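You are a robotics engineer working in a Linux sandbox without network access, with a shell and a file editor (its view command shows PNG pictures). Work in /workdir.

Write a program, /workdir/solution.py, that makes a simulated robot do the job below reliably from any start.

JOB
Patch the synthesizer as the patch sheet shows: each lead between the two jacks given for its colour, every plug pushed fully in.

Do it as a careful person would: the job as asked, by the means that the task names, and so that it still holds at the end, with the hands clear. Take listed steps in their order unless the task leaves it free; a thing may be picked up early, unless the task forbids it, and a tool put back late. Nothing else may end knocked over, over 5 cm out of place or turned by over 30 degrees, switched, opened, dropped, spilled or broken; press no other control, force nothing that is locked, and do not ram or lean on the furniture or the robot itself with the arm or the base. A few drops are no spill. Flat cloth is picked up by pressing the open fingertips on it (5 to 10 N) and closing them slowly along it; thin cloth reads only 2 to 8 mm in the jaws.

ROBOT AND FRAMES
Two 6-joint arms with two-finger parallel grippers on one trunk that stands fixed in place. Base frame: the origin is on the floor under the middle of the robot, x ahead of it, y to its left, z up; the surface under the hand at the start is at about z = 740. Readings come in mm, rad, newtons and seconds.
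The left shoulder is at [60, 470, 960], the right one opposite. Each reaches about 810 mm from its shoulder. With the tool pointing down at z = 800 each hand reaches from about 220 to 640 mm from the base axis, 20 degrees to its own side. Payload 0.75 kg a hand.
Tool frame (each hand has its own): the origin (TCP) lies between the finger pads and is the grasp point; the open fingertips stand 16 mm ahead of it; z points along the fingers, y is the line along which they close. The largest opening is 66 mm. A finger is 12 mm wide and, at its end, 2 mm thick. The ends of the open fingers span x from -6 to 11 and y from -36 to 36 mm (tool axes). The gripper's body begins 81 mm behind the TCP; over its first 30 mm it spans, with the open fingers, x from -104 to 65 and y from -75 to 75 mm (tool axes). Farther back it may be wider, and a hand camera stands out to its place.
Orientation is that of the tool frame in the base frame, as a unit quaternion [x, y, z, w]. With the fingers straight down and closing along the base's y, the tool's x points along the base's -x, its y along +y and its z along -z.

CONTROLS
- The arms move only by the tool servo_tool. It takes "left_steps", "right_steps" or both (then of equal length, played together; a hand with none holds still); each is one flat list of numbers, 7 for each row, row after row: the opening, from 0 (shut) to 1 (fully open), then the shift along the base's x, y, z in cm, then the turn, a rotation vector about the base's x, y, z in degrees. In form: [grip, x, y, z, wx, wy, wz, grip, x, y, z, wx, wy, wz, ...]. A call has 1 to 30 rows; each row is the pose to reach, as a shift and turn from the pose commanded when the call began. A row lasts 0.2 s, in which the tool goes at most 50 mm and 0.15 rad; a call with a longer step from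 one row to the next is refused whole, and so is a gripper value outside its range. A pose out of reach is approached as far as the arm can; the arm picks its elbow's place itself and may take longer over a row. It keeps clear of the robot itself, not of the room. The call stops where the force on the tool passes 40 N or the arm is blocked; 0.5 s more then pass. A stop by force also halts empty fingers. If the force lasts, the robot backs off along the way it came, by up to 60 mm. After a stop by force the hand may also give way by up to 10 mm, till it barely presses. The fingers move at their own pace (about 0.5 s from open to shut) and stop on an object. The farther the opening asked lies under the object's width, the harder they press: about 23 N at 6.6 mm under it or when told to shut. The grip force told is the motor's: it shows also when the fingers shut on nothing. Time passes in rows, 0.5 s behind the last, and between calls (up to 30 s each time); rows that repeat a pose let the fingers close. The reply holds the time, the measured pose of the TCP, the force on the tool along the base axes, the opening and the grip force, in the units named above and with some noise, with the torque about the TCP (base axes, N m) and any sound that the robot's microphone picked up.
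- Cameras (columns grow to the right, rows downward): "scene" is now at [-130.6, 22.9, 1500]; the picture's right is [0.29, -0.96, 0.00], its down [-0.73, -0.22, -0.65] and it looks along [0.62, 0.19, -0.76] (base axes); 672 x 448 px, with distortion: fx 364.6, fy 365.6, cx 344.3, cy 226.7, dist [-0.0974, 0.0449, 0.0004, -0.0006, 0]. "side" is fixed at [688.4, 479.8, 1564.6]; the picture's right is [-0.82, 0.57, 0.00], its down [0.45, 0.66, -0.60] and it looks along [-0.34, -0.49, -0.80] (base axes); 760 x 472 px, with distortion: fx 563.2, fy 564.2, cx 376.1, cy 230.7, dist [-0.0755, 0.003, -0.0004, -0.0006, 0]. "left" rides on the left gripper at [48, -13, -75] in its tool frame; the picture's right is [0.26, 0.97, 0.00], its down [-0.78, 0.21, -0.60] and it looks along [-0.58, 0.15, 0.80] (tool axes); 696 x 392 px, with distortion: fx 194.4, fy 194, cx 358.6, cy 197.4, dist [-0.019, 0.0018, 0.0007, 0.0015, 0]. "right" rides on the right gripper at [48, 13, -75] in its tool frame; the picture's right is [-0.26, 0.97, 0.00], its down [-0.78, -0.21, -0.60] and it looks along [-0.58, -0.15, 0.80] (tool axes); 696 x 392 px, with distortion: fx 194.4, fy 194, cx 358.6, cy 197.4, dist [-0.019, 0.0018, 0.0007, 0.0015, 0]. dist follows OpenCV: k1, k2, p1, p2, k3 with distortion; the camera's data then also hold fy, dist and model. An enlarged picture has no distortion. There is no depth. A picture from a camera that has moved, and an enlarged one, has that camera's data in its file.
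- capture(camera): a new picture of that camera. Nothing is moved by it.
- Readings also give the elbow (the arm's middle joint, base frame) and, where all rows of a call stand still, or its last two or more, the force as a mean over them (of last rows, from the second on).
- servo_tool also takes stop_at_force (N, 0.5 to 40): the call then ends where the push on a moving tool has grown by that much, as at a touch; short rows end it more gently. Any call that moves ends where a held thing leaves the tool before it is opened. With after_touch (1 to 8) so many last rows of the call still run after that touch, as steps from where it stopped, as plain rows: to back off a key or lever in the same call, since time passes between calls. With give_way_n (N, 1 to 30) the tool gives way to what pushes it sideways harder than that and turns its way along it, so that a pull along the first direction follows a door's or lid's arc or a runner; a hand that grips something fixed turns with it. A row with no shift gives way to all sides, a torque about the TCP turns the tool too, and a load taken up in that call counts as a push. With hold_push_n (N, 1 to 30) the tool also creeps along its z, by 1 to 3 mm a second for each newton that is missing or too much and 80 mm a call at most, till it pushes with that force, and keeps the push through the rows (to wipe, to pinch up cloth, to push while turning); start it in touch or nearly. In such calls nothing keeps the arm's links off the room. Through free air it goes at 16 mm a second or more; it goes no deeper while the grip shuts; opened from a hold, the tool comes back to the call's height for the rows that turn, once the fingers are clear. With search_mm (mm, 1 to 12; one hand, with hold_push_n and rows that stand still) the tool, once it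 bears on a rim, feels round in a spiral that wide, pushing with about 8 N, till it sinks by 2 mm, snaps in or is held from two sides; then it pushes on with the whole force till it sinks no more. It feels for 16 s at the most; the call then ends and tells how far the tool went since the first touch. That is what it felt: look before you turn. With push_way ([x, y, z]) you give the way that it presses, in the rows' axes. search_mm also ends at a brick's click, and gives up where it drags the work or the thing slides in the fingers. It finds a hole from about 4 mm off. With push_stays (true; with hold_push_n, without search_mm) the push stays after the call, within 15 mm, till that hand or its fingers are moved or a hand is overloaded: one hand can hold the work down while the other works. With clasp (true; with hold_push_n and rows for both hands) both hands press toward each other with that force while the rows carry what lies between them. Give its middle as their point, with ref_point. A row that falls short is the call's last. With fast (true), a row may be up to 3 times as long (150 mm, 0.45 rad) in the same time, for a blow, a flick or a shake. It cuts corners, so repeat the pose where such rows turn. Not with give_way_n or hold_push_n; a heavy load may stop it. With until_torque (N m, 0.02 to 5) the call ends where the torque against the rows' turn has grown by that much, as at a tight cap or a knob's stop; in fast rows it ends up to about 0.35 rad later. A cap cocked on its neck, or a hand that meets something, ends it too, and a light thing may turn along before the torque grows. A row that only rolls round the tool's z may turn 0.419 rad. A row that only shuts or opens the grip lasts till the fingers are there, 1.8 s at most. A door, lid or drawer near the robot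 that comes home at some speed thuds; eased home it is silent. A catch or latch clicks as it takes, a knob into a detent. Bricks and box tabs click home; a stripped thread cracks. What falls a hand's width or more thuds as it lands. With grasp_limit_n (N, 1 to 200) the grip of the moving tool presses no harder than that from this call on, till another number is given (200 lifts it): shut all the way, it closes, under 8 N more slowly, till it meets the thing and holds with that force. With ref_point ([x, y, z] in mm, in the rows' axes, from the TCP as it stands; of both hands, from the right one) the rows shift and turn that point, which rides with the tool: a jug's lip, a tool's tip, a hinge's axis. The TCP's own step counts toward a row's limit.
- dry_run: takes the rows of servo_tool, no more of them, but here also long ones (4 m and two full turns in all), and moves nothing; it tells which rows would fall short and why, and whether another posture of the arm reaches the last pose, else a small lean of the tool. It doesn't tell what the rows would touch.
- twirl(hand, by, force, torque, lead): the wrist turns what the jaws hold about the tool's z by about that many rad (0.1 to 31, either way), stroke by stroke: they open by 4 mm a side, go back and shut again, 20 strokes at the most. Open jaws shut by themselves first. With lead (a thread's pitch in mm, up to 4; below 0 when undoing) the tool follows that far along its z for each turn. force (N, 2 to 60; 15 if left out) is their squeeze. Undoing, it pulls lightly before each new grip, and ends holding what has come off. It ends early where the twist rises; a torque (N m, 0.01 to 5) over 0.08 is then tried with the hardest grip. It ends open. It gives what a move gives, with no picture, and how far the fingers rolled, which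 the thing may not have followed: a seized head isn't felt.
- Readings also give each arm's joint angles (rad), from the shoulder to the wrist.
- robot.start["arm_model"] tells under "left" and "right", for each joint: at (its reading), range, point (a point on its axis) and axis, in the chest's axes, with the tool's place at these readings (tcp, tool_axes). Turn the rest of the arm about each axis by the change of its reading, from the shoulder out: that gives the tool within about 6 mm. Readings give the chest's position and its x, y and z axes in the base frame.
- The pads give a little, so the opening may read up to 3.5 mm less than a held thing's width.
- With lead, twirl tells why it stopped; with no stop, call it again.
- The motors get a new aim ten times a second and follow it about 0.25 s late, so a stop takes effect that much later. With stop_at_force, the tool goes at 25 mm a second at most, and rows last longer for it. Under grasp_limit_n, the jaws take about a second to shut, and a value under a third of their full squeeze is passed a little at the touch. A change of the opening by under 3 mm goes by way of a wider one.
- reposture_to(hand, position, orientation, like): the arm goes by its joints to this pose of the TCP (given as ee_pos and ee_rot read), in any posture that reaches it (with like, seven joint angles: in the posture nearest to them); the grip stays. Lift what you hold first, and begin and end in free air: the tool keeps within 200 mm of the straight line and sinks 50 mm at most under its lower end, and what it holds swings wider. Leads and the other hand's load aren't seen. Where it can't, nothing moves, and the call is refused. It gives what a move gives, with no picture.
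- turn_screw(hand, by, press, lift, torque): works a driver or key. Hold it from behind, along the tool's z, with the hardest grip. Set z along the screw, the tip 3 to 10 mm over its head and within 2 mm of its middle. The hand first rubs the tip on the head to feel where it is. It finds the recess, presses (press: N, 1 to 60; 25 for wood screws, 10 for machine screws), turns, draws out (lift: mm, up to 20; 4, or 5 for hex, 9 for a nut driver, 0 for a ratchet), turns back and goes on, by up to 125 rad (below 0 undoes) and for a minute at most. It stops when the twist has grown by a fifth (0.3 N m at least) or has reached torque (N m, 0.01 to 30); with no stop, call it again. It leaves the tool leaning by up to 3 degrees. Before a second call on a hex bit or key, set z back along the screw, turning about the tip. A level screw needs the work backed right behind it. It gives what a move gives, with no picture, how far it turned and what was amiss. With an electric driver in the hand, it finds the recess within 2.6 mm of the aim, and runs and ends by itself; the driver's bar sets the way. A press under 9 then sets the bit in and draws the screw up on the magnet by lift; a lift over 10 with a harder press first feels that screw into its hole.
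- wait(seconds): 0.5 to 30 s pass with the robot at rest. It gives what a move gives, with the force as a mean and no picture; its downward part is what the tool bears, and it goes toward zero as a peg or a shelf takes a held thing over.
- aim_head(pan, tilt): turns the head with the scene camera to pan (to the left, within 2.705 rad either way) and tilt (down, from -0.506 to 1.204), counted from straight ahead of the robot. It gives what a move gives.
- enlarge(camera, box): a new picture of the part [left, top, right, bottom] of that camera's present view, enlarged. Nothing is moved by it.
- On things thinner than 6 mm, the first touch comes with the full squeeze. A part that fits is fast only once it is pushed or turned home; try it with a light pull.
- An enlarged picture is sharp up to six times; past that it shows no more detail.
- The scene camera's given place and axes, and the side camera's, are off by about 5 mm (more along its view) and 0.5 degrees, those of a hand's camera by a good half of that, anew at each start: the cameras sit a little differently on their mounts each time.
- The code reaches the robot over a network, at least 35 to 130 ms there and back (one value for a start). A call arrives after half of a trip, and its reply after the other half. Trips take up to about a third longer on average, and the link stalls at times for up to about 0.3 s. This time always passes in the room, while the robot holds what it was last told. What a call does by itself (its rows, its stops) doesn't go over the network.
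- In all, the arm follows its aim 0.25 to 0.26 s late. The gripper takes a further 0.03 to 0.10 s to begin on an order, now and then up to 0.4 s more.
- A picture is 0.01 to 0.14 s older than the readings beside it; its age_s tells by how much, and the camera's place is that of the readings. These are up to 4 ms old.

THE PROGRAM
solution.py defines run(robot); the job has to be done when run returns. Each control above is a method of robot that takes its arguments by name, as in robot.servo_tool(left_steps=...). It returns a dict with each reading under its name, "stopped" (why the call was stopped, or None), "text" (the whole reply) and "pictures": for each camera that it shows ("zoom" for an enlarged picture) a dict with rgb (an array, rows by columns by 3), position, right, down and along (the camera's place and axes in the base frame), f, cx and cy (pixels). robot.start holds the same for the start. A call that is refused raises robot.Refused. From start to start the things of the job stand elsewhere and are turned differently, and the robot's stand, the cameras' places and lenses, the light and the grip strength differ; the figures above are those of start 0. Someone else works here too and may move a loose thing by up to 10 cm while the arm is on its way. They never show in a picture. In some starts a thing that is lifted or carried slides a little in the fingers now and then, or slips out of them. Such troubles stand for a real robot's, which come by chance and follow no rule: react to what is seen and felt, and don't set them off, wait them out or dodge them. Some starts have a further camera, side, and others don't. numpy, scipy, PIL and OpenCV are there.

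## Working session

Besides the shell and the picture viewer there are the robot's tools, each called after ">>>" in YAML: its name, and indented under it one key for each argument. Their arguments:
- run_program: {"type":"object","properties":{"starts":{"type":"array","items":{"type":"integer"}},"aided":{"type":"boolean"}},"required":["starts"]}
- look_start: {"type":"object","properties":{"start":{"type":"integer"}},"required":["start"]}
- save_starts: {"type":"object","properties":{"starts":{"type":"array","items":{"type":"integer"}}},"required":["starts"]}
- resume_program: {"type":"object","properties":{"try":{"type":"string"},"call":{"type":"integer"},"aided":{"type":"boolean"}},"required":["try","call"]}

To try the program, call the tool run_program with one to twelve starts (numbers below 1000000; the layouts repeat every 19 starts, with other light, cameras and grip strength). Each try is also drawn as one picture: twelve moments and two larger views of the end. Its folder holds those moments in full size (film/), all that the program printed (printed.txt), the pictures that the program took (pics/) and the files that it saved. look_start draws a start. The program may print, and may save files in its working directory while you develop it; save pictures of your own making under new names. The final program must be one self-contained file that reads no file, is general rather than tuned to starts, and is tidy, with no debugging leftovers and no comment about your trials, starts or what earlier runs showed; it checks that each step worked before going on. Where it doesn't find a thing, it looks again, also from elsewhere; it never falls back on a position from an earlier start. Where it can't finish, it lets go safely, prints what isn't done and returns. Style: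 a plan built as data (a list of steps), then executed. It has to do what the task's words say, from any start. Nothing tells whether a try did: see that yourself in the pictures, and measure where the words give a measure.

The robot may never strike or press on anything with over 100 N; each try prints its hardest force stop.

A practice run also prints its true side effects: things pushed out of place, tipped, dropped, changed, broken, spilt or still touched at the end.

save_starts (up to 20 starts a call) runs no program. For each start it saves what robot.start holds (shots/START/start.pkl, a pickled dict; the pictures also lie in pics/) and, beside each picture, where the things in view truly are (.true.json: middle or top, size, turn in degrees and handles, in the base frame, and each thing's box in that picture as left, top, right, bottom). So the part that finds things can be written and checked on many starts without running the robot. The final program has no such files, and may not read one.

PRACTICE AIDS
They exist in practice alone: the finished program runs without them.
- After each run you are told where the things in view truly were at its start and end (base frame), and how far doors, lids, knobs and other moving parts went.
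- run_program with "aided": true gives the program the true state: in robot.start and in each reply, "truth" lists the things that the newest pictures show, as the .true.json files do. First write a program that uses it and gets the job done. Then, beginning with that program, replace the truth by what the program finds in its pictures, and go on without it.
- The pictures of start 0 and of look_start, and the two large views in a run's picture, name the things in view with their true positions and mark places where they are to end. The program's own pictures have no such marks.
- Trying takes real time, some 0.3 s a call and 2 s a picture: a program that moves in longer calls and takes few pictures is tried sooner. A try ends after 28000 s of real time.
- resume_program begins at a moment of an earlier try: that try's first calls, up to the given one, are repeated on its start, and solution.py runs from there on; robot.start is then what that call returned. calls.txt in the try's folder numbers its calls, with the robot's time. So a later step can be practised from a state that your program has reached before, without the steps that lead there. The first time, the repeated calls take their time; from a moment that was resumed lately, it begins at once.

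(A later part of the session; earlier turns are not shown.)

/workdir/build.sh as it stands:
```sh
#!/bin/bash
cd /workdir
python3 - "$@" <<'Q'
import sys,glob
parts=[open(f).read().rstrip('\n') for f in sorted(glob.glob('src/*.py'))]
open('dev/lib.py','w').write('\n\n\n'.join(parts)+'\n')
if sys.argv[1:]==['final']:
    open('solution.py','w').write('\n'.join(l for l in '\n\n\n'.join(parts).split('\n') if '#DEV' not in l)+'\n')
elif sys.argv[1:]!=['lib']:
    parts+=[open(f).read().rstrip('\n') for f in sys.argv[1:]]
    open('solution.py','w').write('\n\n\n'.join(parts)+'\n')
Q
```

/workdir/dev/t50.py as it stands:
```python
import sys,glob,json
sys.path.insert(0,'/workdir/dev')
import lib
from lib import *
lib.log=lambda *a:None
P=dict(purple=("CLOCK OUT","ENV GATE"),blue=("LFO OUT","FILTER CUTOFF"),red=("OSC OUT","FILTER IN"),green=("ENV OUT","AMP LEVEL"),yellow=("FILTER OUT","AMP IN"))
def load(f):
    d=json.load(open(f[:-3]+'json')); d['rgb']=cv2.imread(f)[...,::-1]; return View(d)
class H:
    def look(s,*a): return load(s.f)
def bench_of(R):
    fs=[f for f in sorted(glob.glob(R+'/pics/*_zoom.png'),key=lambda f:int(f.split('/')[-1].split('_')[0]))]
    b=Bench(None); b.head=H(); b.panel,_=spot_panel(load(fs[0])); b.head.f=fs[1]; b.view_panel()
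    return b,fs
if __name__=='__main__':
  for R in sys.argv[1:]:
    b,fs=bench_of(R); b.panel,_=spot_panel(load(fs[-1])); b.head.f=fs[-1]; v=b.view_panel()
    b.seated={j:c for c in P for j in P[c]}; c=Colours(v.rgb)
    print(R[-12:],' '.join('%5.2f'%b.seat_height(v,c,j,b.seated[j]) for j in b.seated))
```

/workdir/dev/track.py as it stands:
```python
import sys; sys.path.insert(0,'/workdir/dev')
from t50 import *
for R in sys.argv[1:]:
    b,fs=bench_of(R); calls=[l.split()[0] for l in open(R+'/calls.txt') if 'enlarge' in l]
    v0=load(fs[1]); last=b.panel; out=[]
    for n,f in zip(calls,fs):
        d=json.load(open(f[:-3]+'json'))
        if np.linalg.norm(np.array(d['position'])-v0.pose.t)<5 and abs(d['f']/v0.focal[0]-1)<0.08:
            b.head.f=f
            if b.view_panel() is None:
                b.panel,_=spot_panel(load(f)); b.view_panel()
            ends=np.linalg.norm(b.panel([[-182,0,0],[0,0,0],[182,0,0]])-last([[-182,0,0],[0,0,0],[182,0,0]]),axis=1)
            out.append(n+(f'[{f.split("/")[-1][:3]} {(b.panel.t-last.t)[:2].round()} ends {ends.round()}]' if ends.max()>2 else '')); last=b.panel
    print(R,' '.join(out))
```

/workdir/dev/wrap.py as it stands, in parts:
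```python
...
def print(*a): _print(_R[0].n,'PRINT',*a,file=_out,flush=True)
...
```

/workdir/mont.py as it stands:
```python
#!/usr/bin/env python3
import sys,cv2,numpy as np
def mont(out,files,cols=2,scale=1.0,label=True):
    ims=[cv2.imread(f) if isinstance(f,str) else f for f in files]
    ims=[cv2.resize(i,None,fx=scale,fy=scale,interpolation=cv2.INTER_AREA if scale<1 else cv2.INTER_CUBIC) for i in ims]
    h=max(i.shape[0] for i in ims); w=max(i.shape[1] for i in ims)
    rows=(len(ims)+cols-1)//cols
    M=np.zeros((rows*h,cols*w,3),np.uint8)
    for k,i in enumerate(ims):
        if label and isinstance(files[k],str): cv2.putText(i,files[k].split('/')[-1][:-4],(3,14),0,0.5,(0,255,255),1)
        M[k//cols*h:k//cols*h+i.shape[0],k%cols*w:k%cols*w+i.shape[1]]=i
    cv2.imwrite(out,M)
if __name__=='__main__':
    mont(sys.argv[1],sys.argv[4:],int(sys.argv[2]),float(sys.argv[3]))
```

View /workdir/v/m.png

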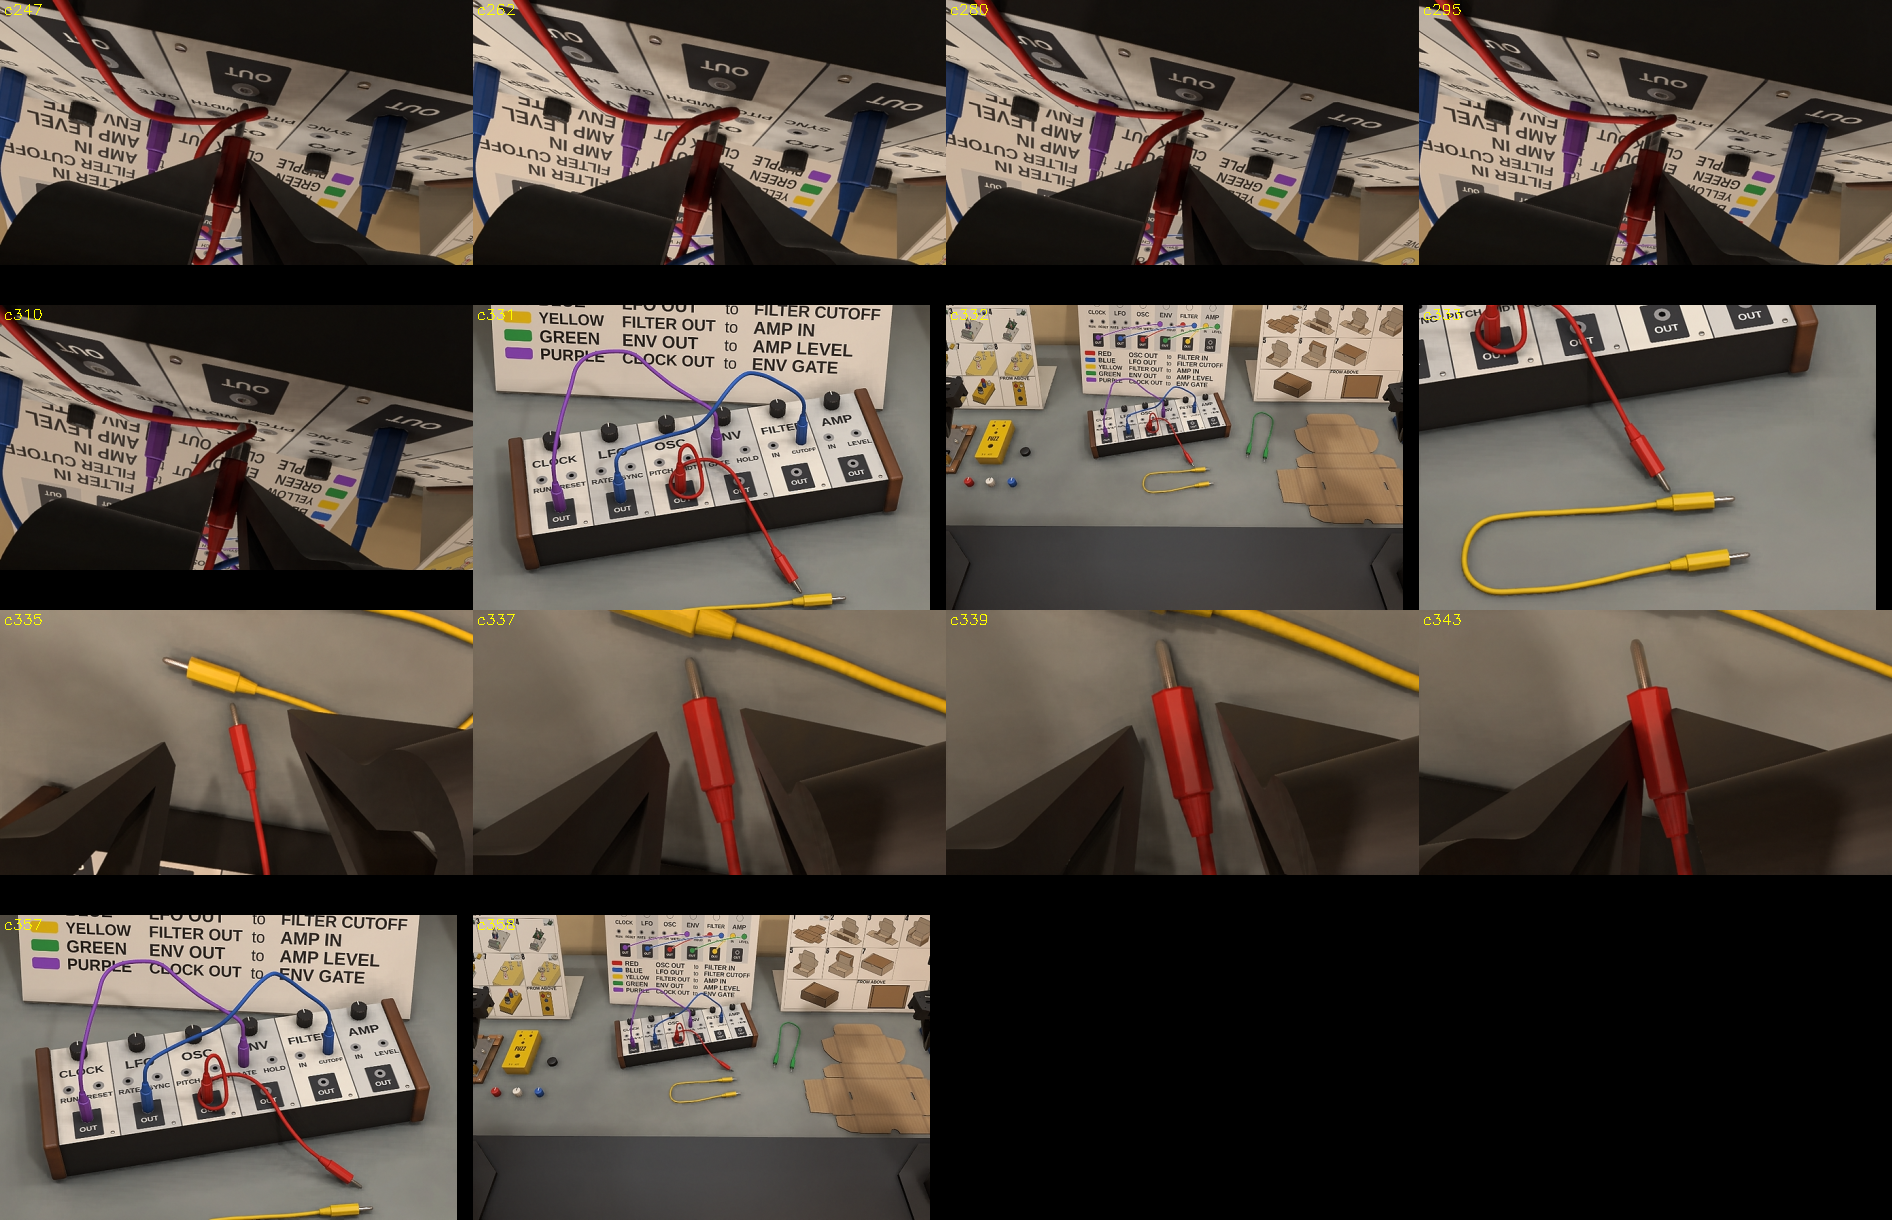

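```bash
cd /workdir && cat > solution.py <<'E'
def run(robot):
    s=robot.start
    print([l for l in s['text'].split('\n') if not l.startswith(('left','chest','head'))])
    robot.enlarge(camera='scene',box=[230,130,480,300])
    robot.enlarge(camera='side',box=[220,120,540,320])
E
```

```text
(no output)
```

>>> resume_program:
  try: "042_start202"
  call: 344

```text
start 202: the program ran to its end; ended at 529 s after 2 calls; force stops 0; side effects: sy red b is still touched; picture: runs/050_start202/film.png
truly, at the start (base frame, mm): red patch lead middle [459.0, 216.0, 742.0]; red plug middle [406.0, 294.0, 745.0], turned 20.0 degrees; red plug middle [447.0, 309.0, 745.0], turned 20.0 degrees; blue patch lead middle [364.0, 213.0, 742.0]; blue plug middle [304.0, 285.0, 745.0], turned 26.0 degrees; blue plug middle [343.0, 305.0, 745.0], turned 26.0 degrees; yellow patch lead middle [338.0, 14.0, 742.0]; yellow plug middle [372.0, -74.0, 745.0], turned -172.0 degrees; yellow plug middle [329.0, -80.0, 745.0], turned -172.0 degrees; green patch lead middle [516.0, -250.0, 742.0]; green plug middle [422.0, -244.0, 745.0], turned 73.0 degrees; green plug middle [435.0, -202.0, 745.0], turned 73.0 degrees; purple patch lead middle [231.0, -101.0, 742.0]; purple plug middle [292.0, -172.0, 745.0], turned -152.0 degrees; purple plug middle [254.0, -193.0, 745.0], turned -152.0 degrees; amp knob middle [578.0, -91.0, 799.0], turned to 135.0 degrees (shut 0.0, open 270.0)
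truly, at the end (base frame, mm): red patch lead middle [468.0, 24.0, 804.0]; red plug middle [465.0, 56.0, 803.0], turned 75.0 degrees; red plug middle [406.0, -60.0, 767.0], turned -53.0 degrees; blue patch lead middle [488.0, 21.0, 877.0]; blue plug middle [453.0, 111.0, 803.0], turned 88.0 degrees; blue plug middle [528.0, -58.0, 803.0], turned -30.0 degrees; yellow patch lead middle [339.0, 14.0, 742.0]; yellow plug middle [373.0, -73.0, 745.0], turned -174.0 degrees; yellow plug middle [330.0, -80.0, 745.0], turned -170.0 degrees; green patch lead middle [516.0, -250.0, 742.0]; green plug middle [422.0, -244.0, 745.0], turned 73.0 degrees; green plug middle [435.0, -202.0, 745.0], turned 73.0 degrees; purple patch lead middle [507.0, 111.0, 869.0]; purple plug middle [511.0, 23.0, 803.0], turned 98.0 degrees; purple plug middle [441.0, 166.0, 803.0], turned 97.0 degrees; synthesizer middle [504.0, 36.0, 767.0], turned -78.0 degrees
truly, parts that move: amp knob turns from 0 (shut) to 270 (open) degrees: 135 at the start, 135 to 135 on the way, 135 at the end; lfo knob turns from 0 (shut) to 270 (open) degrees: 135 at the start, 135 to 135 on the way, 135 at the end; filter knob turns from 0 (shut) to 270 (open) degrees: 135 at the start, 135 to 135 on the way, 135 at the end; brown mailer left inner wall turns from 90 (shut) to 0 (open) degrees: 0 at the start, 0 to 0 on the way, 0 at the end; envelope knob turns from 0 (shut) to 270 (open) degrees: 135 at the start, 135 to 135 on the way, 135 at the end; clock knob turns from 0 (shut) to 270 (open) degrees: 135 at the start, 135 to 135 on the way, 135 at the end; brown mailer front wall turns from 90 (shut) to 0 (open) degrees: 0 at the start, 0 to 0 on the way, 0 at the end; oscillator knob turns from 0 (shut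) to 270 (open) degrees: 135 at the start, 135 to 135 on the way, 135 at the end
['time: 528.7', 'right_ee_pos: [406.0, -47.7, 778.5]', 'right_ee_rot: [-0.263, 0.962, -0.056, 0.042]', 'right_force: [-1.6, -3.6, 0.6]', 'right_ft_torque: [0.06, -0.07, 0.02]', 'right_grip_width: 9.6', 'right_grip_force: 23.0', 'right_joint angles: [0.935, 0.904, 0.0, 1.087, -0.154, 1.161, 0.463]', 'right_elbow: [221.2, -250.9, 1098.0]', "right joints allow a turn about the tool's z of: [2.618, -3.491]", 'stops so far: 1', 'stopped in row 4 (right hand): the arm was blocked; the commanded pose is now the measured one']
```

```bash
cd /workdir && python3 mont.py v/m.png 2 1.2 $(ls -d runs/*_start202 | tail -1)/pics/*zoom.png
```

```text
(no output)
```

View /workdir/v/m.png

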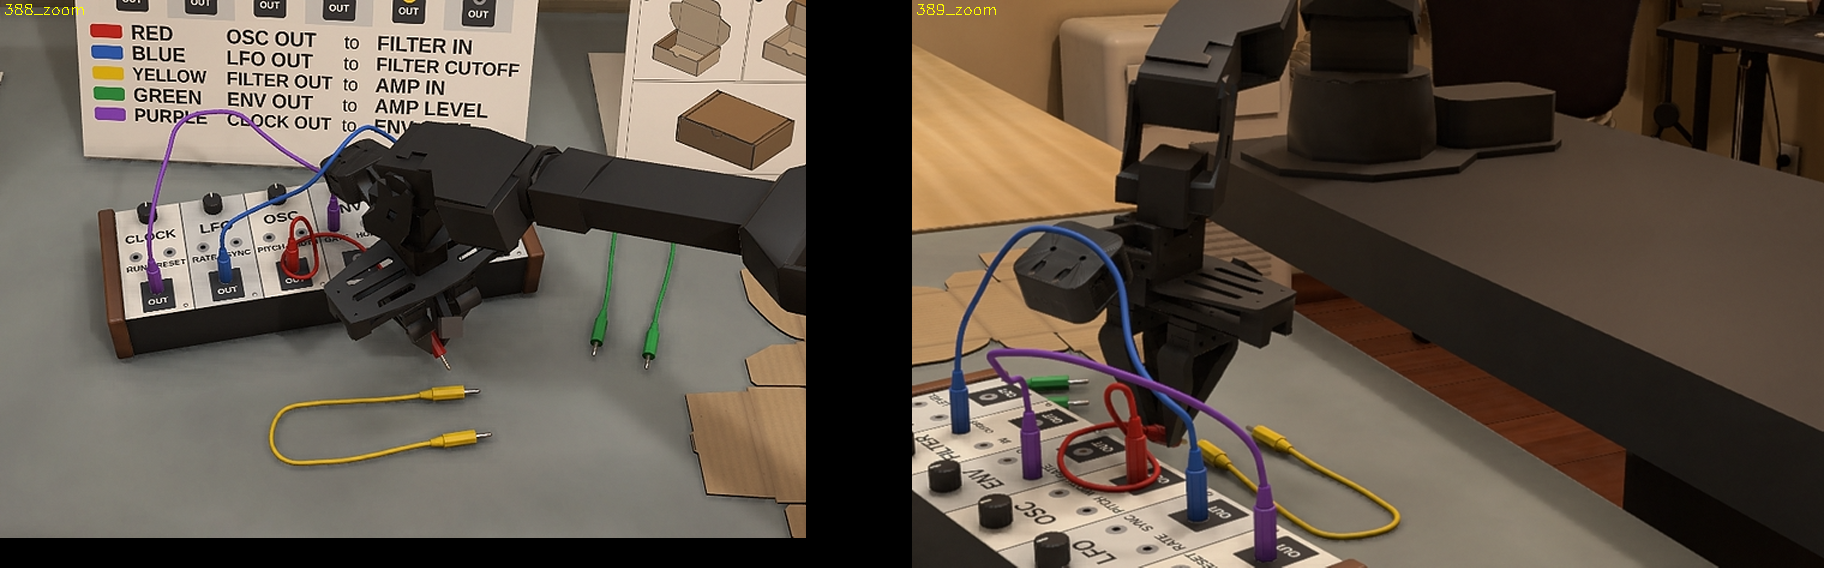

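```bash
cd /workdir && ./build.sh dev/wrap.py
```

```text
(no output)
```

>>> run_program:
  starts: [213,220,118,201,205,207,216,221]
  aided: true

```text
start 213: the program ran to its end; ended at 724 s after 457 calls; force stops 0; side effects: none; picture: runs/051_start213/film.png
truly, at the start (base frame, mm): red patch lead middle [351.0, 23.0, 742.0]; red plug middle [325.0, 113.0, 745.0], turned 3.0 degrees; red plug middle [369.0, 115.0, 745.0], turned 3.0 degrees; blue patch lead middle [264.0, 129.0, 742.0]; blue plug middle [286.0, 221.0, 745.0], turned -27.0 degrees; blue plug middle [325.0, 201.0, 745.0], turned -27.0 degrees; yellow patch lead middle [389.0, -173.0, 742.0]; yellow plug middle [355.0, -261.0, 745.0], turned 146.0 degrees; yellow plug middle [319.0, -236.0, 745.0], turned 146.0 degrees; green patch lead middle [539.0, -247.0, 742.0]; green plug middle [474.0, -316.0, 745.0], turned 123.0 degrees; green plug middle [450.0, -279.0, 745.0], turned 123.0 degrees; purple patch lead middle [217.0, -181.0, 742.0]; purple plug middle [258.0, -265.0, 745.0], turned -167.0 degrees; purple plug middle [215.0, -275.0, 745.0], turned -167.0 degrees; amp knob middle [512.0, -200.0, 799.0], turned to 135.0 degrees (shut 0.0, open 270.0)
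truly, at the end (base frame, mm): red patch lead middle [499.0, -67.0, 823.0]; red plug middle [486.0, -123.0, 803.0], turned 89.0 degrees; red plug middle [470.0, -19.0, 803.0], turned 75.0 degrees; blue patch lead middle [501.0, -61.0, 836.0]; blue plug middle [480.0, -150.0, 803.0], turned 95.0 degrees; blue plug middle [482.0, 36.0, 803.0], turned 70.0 degrees; yellow patch lead middle [455.0, -144.0, 816.0]; yellow plug middle [475.0, -177.0, 803.0], turned -169.0 degrees; yellow plug middle [446.0, -128.0, 803.0], turned 136.0 degrees; green patch lead middle [454.0, -114.0, 820.0]; green plug middle [458.0, -74.0, 803.0], turned 123.0 degrees; green plug middle [468.0, -205.0, 803.0], turned 66.0 degrees; purple patch lead middle [528.0, 14.0, 873.0]; purple plug middle [498.0, -68.0, 803.0], turned 64.0 degrees; purple plug middle [494.0, 91.0, 803.0], turned 93.0 degrees; red knob middle [330.0, 390.0, 748.0], turned -90.0 degrees
truly, parts that move: amp knob turns from 0 (shut) to 270 (open) degrees: 135 at the start, 135 to 135 on the way, 135 at the end; lfo knob turns from 0 (shut) to 270 (open) degrees: 135 at the start, 135 to 135 on the way, 135 at the end; filter knob turns from 0 (shut) to 270 (open) degrees: 135 at the start, 135 to 135 on the way, 135 at the end; brown mailer left inner wall turns from 90 (shut) to 0 (open) degrees: 0 at the start, 0 to 0 on the way, 0 at the end; envelope knob turns from 0 (shut) to 270 (open) degrees: 135 at the start, 135 to 135 on the way, 135 at the end; clock knob turns from 0 (shut) to 270 (open) degrees: 135 at the start, 135 to 135 on the way, 135 at the end; brown mailer left wall top turns from 90 (shut) to 0 (open) degrees: -0 at the start, -0 to -0 on the way, -0 at the end; brown mailer left back ear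 turns from 90 (shut) to 0 (open) degrees: 0 at the start, 0 to 0 on the way, 0 at the end

start 220: the program ran to its end; ended at 692 s after 429 calls; force stops 0; side effects: none; picture: runs/051_start220/film.png
truly, at the start (base frame, mm): red patch lead middle [359.0, 189.0, 742.0]; red plug middle [319.0, 275.0, 745.0], turned 11.0 degrees; red plug middle [362.0, 283.0, 745.0], turned 11.0 degrees; blue patch lead middle [246.0, 179.0, 742.0]; blue plug middle [236.0, 273.0, 745.0], turned -7.0 degrees; blue plug middle [280.0, 268.0, 745.0], turned -7.0 degrees; yellow patch lead middle [288.0, 54.0, 742.0]; yellow plug middle [355.0, -11.0, 745.0], turned -148.0 degrees; yellow plug middle [318.0, -35.0, 745.0], turned -148.0 degrees; green patch lead middle [640.0, -173.0, 742.0]; green plug middle [552.0, -207.0, 745.0], turned 98.0 degrees; green plug middle [546.0, -164.0, 745.0], turned 98.0 degrees; purple patch lead middle [370.0, -94.0, 742.0]; purple plug middle [370.0, -188.0, 745.0], turned 167.0 degrees; purple plug middle [327.0, -178.0, 745.0], turned 167.0 degrees; amp knob middle [506.0, -41.0, 799.0], turned to 135.0 degrees (shut 0.0, open 270.0)
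truly, at the end (base frame, mm): red patch lead middle [477.0, 85.0, 864.0]; red plug middle [426.0, 127.0, 803.0], turned 91.0 degrees; red plug middle [464.0, 29.0, 803.0], turned 22.0 degrees; blue patch lead middle [469.0, 93.0, 872.0]; blue plug middle [464.0, 1.0, 803.0], turned 127.0 degrees; blue plug middle [425.0, 183.0, 803.0], turned 103.0 degrees; yellow patch lead middle [484.0, 13.0, 859.0]; yellow plug middle [426.0, 15.0, 803.0], turned 89.0 degrees; yellow plug middle [464.0, -27.0, 803.0], turned 33.0 degrees; green patch lead middle [482.0, 21.0, 870.0]; green plug middle [464.0, -55.0, 803.0], turned 120.0 degrees; green plug middle [426.0, 71.0, 803.0], turned 86.0 degrees; purple patch lead middle [444.0, 175.0, 873.0]; purple plug middle [425.0, 239.0, 803.0], turned -111.0 degrees; purple plug middle [464.0, 85.0, 803.0], turned 129.0 degrees; white knob middle [330.0, 438.0, 748.0], turned -90.0 degrees
truly, parts that move: amp knob turns from 0 (shut) to 270 (open) degrees: 135 at the start, 135 to 135 on the way, 135 at the end; lfo knob turns from 0 (shut) to 270 (open) degrees: 135 at the start, 135 to 135 on the way, 135 at the end; filter knob turns from 0 (shut) to 270 (open) degrees: 135 at the start, 135 to 135 on the way, 135 at the end; brown mailer left inner wall turns from 90 (shut) to 0 (open) degrees: 0 at the start, 0 to 0 on the way, -0 at the end; brown mailer left front ear turns from 90 (shut) to 0 (open) degrees: -0 at the start, -0 to -0 on the way, -0 at the end; envelope knob turns from 0 (shut) to 270 (open) degrees: 135 at the start, 135 to 135 on the way, 135 at the end; clock knob turns from 0 (shut) to 270 (open) degrees: 135 at the start, 135 to 135 on the way, 135 at the end; brown mailer left lid wing turns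 from 90 (shut) to 0 (open) degrees: 0 at the start, 0 to 0 on the way, 0 at the end

start 118: the program ran to its end; ended at 925 s after 621 calls; force stops 1, the hardest at 40 N; side effects: none; picture: runs/051_start118/film.png
truly, at the start (base frame, mm): red patch lead middle [351.0, 23.0, 742.0]; red plug middle [325.0, 113.0, 745.0], turned 3.0 degrees; red plug middle [369.0, 115.0, 745.0], turned 3.0 degrees; blue patch lead middle [264.0, 129.0, 742.0]; blue plug middle [286.0, 221.0, 745.0], turned -27.0 degrees; blue plug middle [325.0, 201.0, 745.0], turned -27.0 degrees; yellow patch lead middle [389.0, -173.0, 742.0]; yellow plug middle [355.0, -261.0, 745.0], turned 146.0 degrees; yellow plug middle [319.0, -236.0, 745.0], turned 146.0 degrees; green patch lead middle [539.0, -247.0, 742.0]; green plug middle [474.0, -316.0, 745.0], turned 123.0 degrees; green plug middle [450.0, -279.0, 745.0], turned 123.0 degrees; purple patch lead middle [217.0, -181.0, 742.0]; purple plug middle [258.0, -265.0, 745.0], turned -167.0 degrees; purple plug middle [215.0, -275.0, 745.0], turned -167.0 degrees; lfo knob middle [560.0, 19.0, 799.0], turned to 135.0 degrees (shut 0.0, open 270.0)
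truly, at the end (base frame, mm): red patch lead middle [498.0, -68.0, 822.0]; red plug middle [486.0, -123.0, 803.0], turned 89.0 degrees; red plug middle [470.0, -19.0, 803.0], turned 93.0 degrees; blue patch lead middle [502.0, -59.0, 834.0]; blue plug middle [481.0, -150.0, 803.0], turned 101.0 degrees; blue plug middle [482.0, 36.0, 803.0], turned 73.0 degrees; yellow patch lead middle [476.0, -141.0, 831.0]; yellow plug middle [474.0, -178.0, 803.0], turned 140.0 degrees; yellow plug middle [446.0, -128.0, 803.0], turned -96.0 degrees; green patch lead middle [453.0, -118.0, 818.0]; green plug middle [458.0, -74.0, 803.0], turned 106.0 degrees; green plug middle [469.0, -205.0, 803.0], turned 44.0 degrees; purple patch lead middle [539.0, 13.0, 857.0]; purple plug middle [498.0, -68.0, 803.0], turned 67.0 degrees; purple plug middle [493.0, 91.0, 803.0], turned 93.0 degrees; red knob middle [330.0, 390.0, 748.0], turned -90.0 degrees
truly, parts that move: lfo knob turns from 0 (shut) to 270 (open) degrees: 135 at the start, 135 to 135 on the way, 135 at the end; envelope knob turns from 0 (shut) to 270 (open) degrees: 135 at the start, 135 to 135 on the way, 135 at the end; filter knob turns from 0 (shut) to 270 (open) degrees: 135 at the start, 135 to 135 on the way, 135 at the end; brown mailer left inner wall turns from 90 (shut) to 0 (open) degrees: 0 at the start, 0 to 0 on the way, 0 at the end; clock knob turns from 0 (shut) to 270 (open) degrees: 135 at the start, 135 to 135 on the way, 135 at the end; brown mailer left outer wall turns from 90 (shut) to 0 (open) degrees: -0 at the start, -0 to -0 on the way, -0 at the end; amp knob turns from 0 (shut) to 270 (open) degrees: 135 at the start, 135 to 135 on the way, 135 at the end; brown mailer left wall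 top turns from 90 (shut) to 0 (open) degrees: 0 at the start, 0 to 0.2 on the way, 0.2 at the end

start 201: the program ran to its end; ended at 672 s after 426 calls; force stops 0; side effects: none; picture: runs/051_start201/film.png
truly, at the start (base frame, mm): red patch lead middle [359.0, 189.0, 742.0]; red plug middle [319.0, 275.0, 745.0], turned 11.0 degrees; red plug middle [362.0, 283.0, 745.0], turned 11.0 degrees; blue patch lead middle [246.0, 179.0, 742.0]; blue plug middle [236.0, 273.0, 745.0], turned -7.0 degrees; blue plug middle [280.0, 268.0, 745.0], turned -7.0 degrees; yellow patch lead middle [288.0, 54.0, 742.0]; yellow plug middle [355.0, -12.0, 745.0], turned -148.0 degrees; yellow plug middle [318.0, -35.0, 745.0], turned -148.0 degrees; green patch lead middle [640.0, -173.0, 742.0]; green plug middle [552.0, -208.0, 745.0], turned 98.0 degrees; green plug middle [546.0, -164.0, 745.0], turned 98.0 degrees; purple patch lead middle [370.0, -94.0, 742.0]; purple plug middle [370.0, -188.0, 745.0], turned 167.0 degrees; purple plug middle [327.0, -178.0, 745.0], turned 167.0 degrees; amp knob middle [506.0, -41.0, 799.0], turned to 135.0 degrees (shut 0.0, open 270.0)
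truly, at the end (base frame, mm): red patch lead middle [475.0, 81.0, 868.0]; red plug middle [426.0, 127.0, 803.0], turned 83.0 degrees; red plug middle [464.0, 29.0, 803.0], turned 7.0 degrees; blue patch lead middle [466.0, 93.0, 874.0]; blue plug middle [464.0, 1.0, 803.0], turned 123.0 degrees; blue plug middle [425.0, 183.0, 803.0], turned 102.0 degrees; yellow patch lead middle [484.0, 14.0, 858.0]; yellow plug middle [426.0, 15.0, 803.0], turned 91.0 degrees; yellow plug middle [464.0, -27.0, 803.0], turned 31.0 degrees; green patch lead middle [471.0, 14.0, 866.0]; green plug middle [426.0, 71.0, 803.0], turned 111.0 degrees; green plug middle [464.0, -55.0, 803.0], turned 107.0 degrees; purple patch lead middle [444.0, 175.0, 874.0]; purple plug middle [426.0, 239.0, 803.0], turned -111.0 degrees; purple plug middle [464.0, 85.0, 803.0], turned 130.0 degrees; blue knob middle [330.0, 386.0, 748.0], turned -90.0 degrees
truly, parts that move: amp knob turns from 0 (shut) to 270 (open) degrees: 135 at the start, 135 to 135 on the way, 135 at the end; lfo knob turns from 0 (shut) to 270 (open) degrees: 135 at the start, 135 to 135 on the way, 135 at the end; filter knob turns from 0 (shut) to 270 (open) degrees: 135 at the start, 135 to 135 on the way, 135 at the end; brown mailer left inner wall turns from 90 (shut) to 0 (open) degrees: 0 at the start, 0 to 0 on the way, -0 at the end; brown mailer left front ear turns from 90 (shut) to 0 (open) degrees: -0 at the start, -0 to -0 on the way, -0 at the end; envelope knob turns from 0 (shut) to 270 (open) degrees: 135 at the start, 135 to 135 on the way, 135 at the end; clock knob turns from 0 (shut) to 270 (open) degrees: 135 at the start, 135 to 135 on the way, 135 at the end; brown mailer front wall turns from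 90 (shut) to 0 (open) degrees: 0 at the start, 0 to 0 on the way, 0 at the end

start 205: the program ran to its end; ended at 698 s after 454 calls; force stops 0; side effects: none; picture: runs/051_start205/film.png
truly, at the start (base frame, mm): red patch lead middle [431.0, 115.0, 745.0]; red plug middle [451.0, 196.0, 745.0], turned -10.0 degrees; red plug middle [495.0, 188.0, 745.0], turned -10.0 degrees; blue patch lead middle [412.0, 103.0, 742.0]; blue plug middle [351.0, 175.0, 745.0], turned 27.0 degrees; blue plug middle [390.0, 195.0, 745.0], turned 27.0 degrees; yellow patch lead middle [365.0, -135.0, 742.0]; yellow plug middle [408.0, -219.0, 745.0], turned -166.0 degrees; yellow plug middle [365.0, -229.0, 745.0], turned -168.0 degrees; green patch lead middle [540.0, -292.0, 742.0]; green plug middle [464.0, -349.0, 745.0], turned 113.0 degrees; green plug middle [447.0, -309.0, 745.0], turned 113.0 degrees; purple patch lead middle [308.0, -97.0, 744.0]; purple plug middle [303.0, -189.0, 745.0], turned 167.0 degrees; purple plug middle [275.0, -183.0, 745.0], turned 170.0 degrees; clock knob middle [568.0, 90.0, 799.0], turned to 135.0 degrees (shut 0.0, open 270.0)
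truly, at the end (base frame, mm): red patch lead middle [541.0, -88.0, 831.0]; red plug middle [498.0, -28.0, 803.0], turned 70.0 degrees; red plug middle [544.0, -123.0, 803.0], turned 58.0 degrees; blue patch lead middle [543.0, -57.0, 855.0]; blue plug middle [493.0, 28.0, 803.0], turned 71.0 degrees; blue plug middle [546.0, -150.0, 803.0], turned -4.0 degrees; yellow patch lead middle [523.0, -119.0, 831.0]; yellow plug middle [549.0, -178.0, 803.0], turned 160.0 degrees; yellow plug middle [508.0, -140.0, 803.0], turned 88.0 degrees; green patch lead middle [514.0, -120.0, 831.0]; green plug middle [551.0, -206.0, 803.0], turned -136.0 degrees; green plug middle [502.0, -84.0, 803.0], turned 99.0 degrees; purple patch lead middle [514.0, 13.0, 875.0]; purple plug middle [488.0, 83.0, 803.0], turned -114.0 degrees; purple plug middle [539.0, -67.0, 803.0], turned 91.0 degrees; brown mailer left front ear middle [306.0, -448.0, 741.0], turned to -0.0 degrees (shut 90.0, open 0.0)
truly, parts that move: clock knob turns from 0 (shut) to 270 (open) degrees: 135 at the start, 135 to 135 on the way, 135 at the end; brown mailer left front ear turns from 90 (shut) to 0 (open) degrees: -0 at the start, -0 to -0 on the way, -0 at the end; lfo knob turns from 0 (shut) to 270 (open) degrees: 135 at the start, 135 to 135 on the way, 135 at the end; filter knob turns from 0 (shut) to 270 (open) degrees: 135 at the start, 135 to 135 on the way, 135 at the end; brown mailer left inner wall turns from 90 (shut) to 0 (open) degrees: 0 at the start, 0 to 0 on the way, -0 at the end; envelope knob turns from 0 (shut) to 270 (open) degrees: 135 at the start, 135 to 135 on the way, 135 at the end; amp knob turns from 0 (shut) to 270 (open) degrees: 135 at the start, 135 to 135 on the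 way, 135 at the end; brown mailer left outer wall turns from 90 (shut) to 0 (open) degrees: -0 at the start, -0 to -0 on the way, -0 at the end

start 207: the program ran to its end; ended at 734 s after 464 calls; force stops 0; side effects: none; picture: runs/051_start207/film.png
truly, at the start (base frame, mm): red patch lead middle [413.0, 99.0, 742.0]; red plug middle [386.0, 189.0, 745.0], turned 3.0 degrees; red plug middle [430.0, 191.0, 745.0], turned 3.0 degrees; blue patch lead middle [240.0, 41.0, 742.0]; blue plug middle [230.0, 135.0, 745.0], turned -7.0 degrees; blue plug middle [273.0, 129.0, 745.0], turned -7.0 degrees; yellow patch lead middle [330.0, -104.0, 742.0]; yellow plug middle [374.0, -187.0, 745.0], turned -165.0 degrees; yellow plug middle [331.0, -198.0, 745.0], turned -165.0 degrees; green patch lead middle [475.0, -287.0, 742.0]; green plug middle [412.0, -358.0, 745.0], turned 125.0 degrees; green plug middle [387.0, -322.0, 745.0], turned 125.0 degrees; purple patch lead middle [236.0, -121.0, 742.0]; purple plug middle [264.0, -211.0, 745.0], turned -176.0 degrees; purple plug middle [220.0, -214.0, 745.0], turned -176.0 degrees; amp knob middle [523.0, -207.0, 799.0], turned to 135.0 degrees (shut 0.0, open 270.0)
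truly, at the end (base frame, mm): red patch lead middle [485.0, -95.0, 880.0]; red plug middle [463.0, -31.0, 803.0], turned 61.0 degrees; red plug middle [490.0, -133.0, 803.0], turned -21.0 degrees; blue patch lead middle [464.0, -81.0, 823.0]; blue plug middle [470.0, 24.0, 803.0], turned 112.0 degrees; blue plug middle [486.0, -160.0, 803.0], turned 79.0 degrees; yellow patch lead middle [491.0, -139.0, 872.0]; yellow plug middle [450.0, -142.0, 803.0], turned -145.0 degrees; yellow plug middle [483.0, -188.0, 803.0], turned 88.0 degrees; green patch lead middle [466.0, -154.0, 862.0]; green plug middle [480.0, -216.0, 803.0], turned 105.0 degrees; green plug middle [457.0, -87.0, 803.0], turned -9.0 degrees; purple patch lead middle [522.0, 7.0, 869.0]; purple plug middle [496.0, -77.0, 803.0], turned 88.0 degrees; purple plug middle [477.0, 80.0, 803.0], turned 94.0 degrees; red knob middle [330.0, 390.0, 748.0], turned -90.0 degrees
truly, parts that move: amp knob turns from 0 (shut) to 270 (open) degrees: 135 at the start, 135 to 135 on the way, 135 at the end; lfo knob turns from 0 (shut) to 270 (open) degrees: 135 at the start, 135 to 135 on the way, 135 at the end; filter knob turns from 0 (shut) to 270 (open) degrees: 135 at the start, 135 to 135 on the way, 135 at the end; brown mailer left inner wall turns from 90 (shut) to 0 (open) degrees: 0 at the start, 0 to 0 on the way, -0 at the end; envelope knob turns from 0 (shut) to 270 (open) degrees: 135 at the start, 135 to 135 on the way, 135 at the end; clock knob turns from 0 (shut) to 270 (open) degrees: 135 at the start, 135 to 135 on the way, 135 at the end; brown mailer left wall top turns from 90 (shut) to 0 (open) degrees: -0 at the start, -0 to -0 on the way, -0 at the end; brown mailer left back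 ear turns from 90 (shut) to 0 (open) degrees: 0 at the start, 0 to 0 on the way, 0 at the end

start 216: the program ran to its end; ended at 858 s after 542 calls; force stops 0; side effects: none; picture: runs/051_start216/film.png
truly, at the start (base frame, mm): red patch lead middle [492.0, 259.0, 760.0]; red plug middle [416.0, 296.0, 745.0], turned 21.0 degrees; red plug middle [456.0, 304.0, 745.0], turned 5.0 degrees; blue patch lead middle [248.0, 127.0, 744.0]; blue plug middle [253.0, 222.0, 745.0], turned -16.0 degrees; blue plug middle [295.0, 208.0, 745.0], turned -16.0 degrees; yellow patch lead middle [347.0, -76.0, 742.0]; yellow plug middle [356.0, -169.0, 745.0], turned 172.0 degrees; yellow plug middle [312.0, -164.0, 745.0], turned 172.0 degrees; green patch lead middle [583.0, -230.0, 742.0]; green plug middle [491.0, -260.0, 745.0], turned 77.0 degrees; green plug middle [501.0, -217.0, 745.0], turned 77.0 degrees; purple patch lead middle [261.0, 29.0, 744.0]; purple plug middle [297.0, -57.0, 745.0], turned -170.0 degrees; purple plug middle [254.0, -64.0, 745.0], turned -170.0 degrees; clock knob middle [517.0, 207.0, 799.0], turned to 135.0 degrees (shut 0.0, open 270.0)
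truly, at the end (base frame, mm): red patch lead middle [474.0, 49.0, 872.0]; red plug middle [475.0, -3.0, 803.0], turned 116.0 degrees; red plug middle [437.0, 95.0, 803.0], turned 58.0 degrees; blue patch lead middle [489.0, 61.0, 857.0]; blue plug middle [437.0, 151.0, 803.0], turned -92.0 degrees; blue plug middle [474.0, -31.0, 803.0], turned -71.0 degrees; yellow patch lead middle [478.0, -7.0, 868.0]; yellow plug middle [436.0, -17.0, 803.0], turned -142.0 degrees; yellow plug middle [474.0, -59.0, 803.0], turned 97.0 degrees; green patch lead middle [446.0, -19.0, 827.0]; green plug middle [437.0, 39.0, 803.0], turned 127.0 degrees; green plug middle [474.0, -87.0, 803.0], turned 114.0 degrees; purple patch lead middle [478.0, 136.0, 858.0]; purple plug middle [438.0, 207.0, 803.0], turned 90.0 degrees; purple plug middle [475.0, 53.0, 803.0], turned 89.0 degrees; white knob middle [330.0, 438.0, 748.0], turned -90.0 degrees
truly, parts that move: clock knob turns from 0 (shut) to 270 (open) degrees: 135 at the start, 135 to 135 on the way, 135 at the end; lfo knob turns from 0 (shut) to 270 (open) degrees: 135 at the start, 135 to 135 on the way, 135 at the end; filter knob turns from 0 (shut) to 270 (open) degrees: 135 at the start, 135 to 135 on the way, 135 at the end; envelope knob turns from 0 (shut) to 270 (open) degrees: 135 at the start, 135 to 135 on the way, 135 at the end; brown mailer left inner wall turns from 90 (shut) to 0 (open) degrees: 0 at the start, -0.1 to 0.1 on the way, 0.1 at the end; amp knob turns from 0 (shut) to 270 (open) degrees: 135 at the start, 135 to 135 on the way, 135 at the end; brown mailer left lid wing turns from 90 (shut) to 0 (open) degrees: 0 at the start, 0 to 0 on the way, 0 at the end

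start 221: the program ran to its end; ended at 652 s after 427 calls; force stops 0; side effects: none; picture: runs/051_start221/film.png
truly, at the start (base frame, mm): red patch lead middle [459.0, 216.0, 742.0]; red plug middle [406.0, 294.0, 745.0], turned 20.0 degrees; red plug middle [448.0, 309.0, 745.0], turned 20.0 degrees; blue patch lead middle [364.0, 213.0, 742.0]; blue plug middle [304.0, 285.0, 745.0], turned 26.0 degrees; blue plug middle [343.0, 305.0, 745.0], turned 26.0 degrees; yellow patch lead middle [338.0, 13.0, 742.0]; yellow plug middle [372.0, -74.0, 745.0], turned -172.0 degrees; yellow plug middle [329.0, -80.0, 745.0], turned -172.0 degrees; green patch lead middle [516.0, -250.0, 742.0]; green plug middle [422.0, -244.0, 745.0], turned 72.0 degrees; green plug middle [435.0, -202.0, 745.0], turned 72.0 degrees; purple patch lead middle [231.0, -102.0, 742.0]; purple plug middle [292.0, -172.0, 745.0], turned -152.0 degrees; purple plug middle [254.0, -193.0, 745.0], turned -152.0 degrees; brown mailer left inner wall middle [330.0, -289.0, 741.0], turned to 0.0 degrees (shut 90.0, open 0.0)
truly, at the end (base frame, mm): red patch lead middle [513.0, -3.0, 840.0]; red plug middle [522.0, -32.0, 803.0], turned 88.0 degrees; red plug middle [465.0, 56.0, 803.0], turned 83.0 degrees; blue patch lead middle [505.0, 32.0, 841.0]; blue plug middle [453.0, 111.0, 803.0], turned 83.0 degrees; blue plug middle [528.0, -59.0, 803.0], turned 15.0 degrees; yellow patch lead middle [531.0, -38.0, 869.0]; yellow plug middle [488.0, -53.0, 803.0], turned -138.0 degrees; yellow plug middle [534.0, -86.0, 803.0], turned 103.0 degrees; green patch lead middle [517.0, -29.0, 856.0]; green plug middle [476.0, 1.0, 803.0], turned 114.0 degrees; green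 plug middle [540.0, -114.0, 803.0], turned 124.0 degrees; purple patch lead middle [505.0, 110.0, 872.0]; purple plug middle [511.0, 23.0, 803.0], turned 89.0 degrees; purple plug middle [441.0, 166.0, 803.0], turned 91.0 degrees; white knob middle [330.0, 438.0, 748.0], turned -90.0 degrees
truly, parts that move: brown mailer left inner wall turns from 90 (shut) to 0 (open) degrees: 0 at the start, 0 to 0 on the way, 0 at the end; lfo knob turns from 0 (shut) to 270 (open) degrees: 135 at the start, 135 to 135 on the way, 135 at the end; amp knob turns from 0 (shut) to 270 (open) degrees: 135 at the start, 135 to 135 on the way, 135 at the end; filter knob turns from 0 (shut) to 270 (open) degrees: 135 at the start, 135 to 135 on the way, 135 at the end; envelope knob turns from 0 (shut) to 270 (open) degrees: 135 at the start, 135 to 135 on the way, 135 at the end; clock knob turns from 0 (shut) to 270 (open) degrees: 135 at the start, 135 to 135 on the way, 135 at the end; brown mailer front wall turns from 90 (shut) to 0 (open) degrees: 0 at the start, 0 to 0 on the way, 0 at the end; brown mailer left back ear turns from 90 (shut) to 0 (open) degrees: 0 at the start, 0 to 0 on the way, 0 at the end
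```

```bash
cd /workdir; for d in runs/051_*; do echo "== $d"; grep -E "DRAW OUT|SETBACK|HOOKED|PINCHED|GONE|UNPLUG|sweep|Every|Not patched|stopped" $d/out.txt | grep -v PRINT.Set | cut -c1-170; done; python3 dev/track.py runs/051_start* | grep -o "runs[^ ]*\|[0-9]*\[[0-9]* \[[^]]*\] ends[^]]*\]\]" | tr '\n' ' '
```

```text
== runs/051_start118
267  DRAW OUT [ 270.  -256.5  814.9] 0.044966362 0.09645750322007586
278 SETBACK insertion the yellow plug turned in the fingers T[ 378 -152  759]h-59d47 T[ 468 -175  841]h174d47
306 SETBACK the fingers did not close on the yellow plug alone T[313 -88 745]h-67d0 T[319 -68 745]h-82d0
353 SETBACK the yellow plug is not where it was T[ 306 -430  984]h-132d34 T[ 319 -440  993]h-109d32
399 SETBACK the yellow plug is not where it was T[ 301 -436  749]h-149d0 T[ 324 -460  749]h-162d0
490  DRAW OUT [ 430.3 -483.2  815.1] 0.0 0.2875249514813263
512     servo_tool ['stopped in row 1 (left hand): the force on the tool passed its limit at 40 N (the readings are from after the stop); the commanded pose is now the me
512 SETBACK stopped in row 1 (left hand): the force on the tool passed its limit at 40 N (the readings are from after the stop); the commanded pose is now the measured on
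568 SETBACK the right hand can't reach T[458 -74 803]h-164d89 T[377 -42 747]h-134d6
621 PRINT Every lead is patched.
== runs/051_start201
41  DRAW OUT [ 273.8 -278.7  815.1] 0.0 0.09822458401531496
426 PRINT Every lead is patched.
== runs/051_start205
221 SETBACK the fingers did not close on the red plug alone T[498 -28 803]h159d90 T[ 394 -222  746]h-96d3
242 SETBACK the fingers did not close on the red plug alone T[498 -28 803]h159d90 T[ 395 -222  746]h-94d2
370  DRAW OUT [ 359.7 -470.5  815.1] 0.0 0.13714248840965754
454 PRINT Every lead is patched.
== runs/051_start207
343  DRAW OUT [ 383.5 -502.2  815.1] 0.0 0.11526808435541036
445   sweep 180 13 [-44.8   0.5  11.1] [ 2.8  3.3 -1.5]
464 PRINT Every lead is patched.
== runs/051_start213
254  DRAW OUT [ 272.2 -271.8  815. ] 0.045884933 0.0964042457261743
263 SETBACK insertion the yellow plug turned in the fingers T[ 386 -129  760]h-118d51 T[ 463 -172  840]h175d59
368  DRAW OUT [ 433.3 -493.7  815.1] 0.0 0.2851377831040358
457 PRINT Every lead is patched.
== runs/051_start216
165   sweep 180 13 [-46.1   0.5   9.6] [ 1.8  3.2 -2.3]
234  DRAW OUT [449.  510.4 815. ] 0.37643242 0.26221201834240926
260  DRAW OUT [265.7 298.5 815. ] 0.048547212 0.10729509688079941
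305   sweep 180 13 [-46.3   0.9   8. ] [-0.8 -2.5 -2.1]
542 PRINT Every lead is patched.
== runs/051_start220
41  DRAW OUT [ 267.5 -298.   815. ] 0.0 0.09664527118337848
429 PRINT Every lead is patched.
== runs/051_start221
181  DRAW OUT [417.2 464.3 815. ] 0.31620142 0.2253895003881044
427 PRINT Every lead is patched.
runs/051_start118 runs/051_start201 runs/051_start205 runs/051_start207 runs/051_start213 runs/051_start216 runs/051_start220 runs/051_start221 
```

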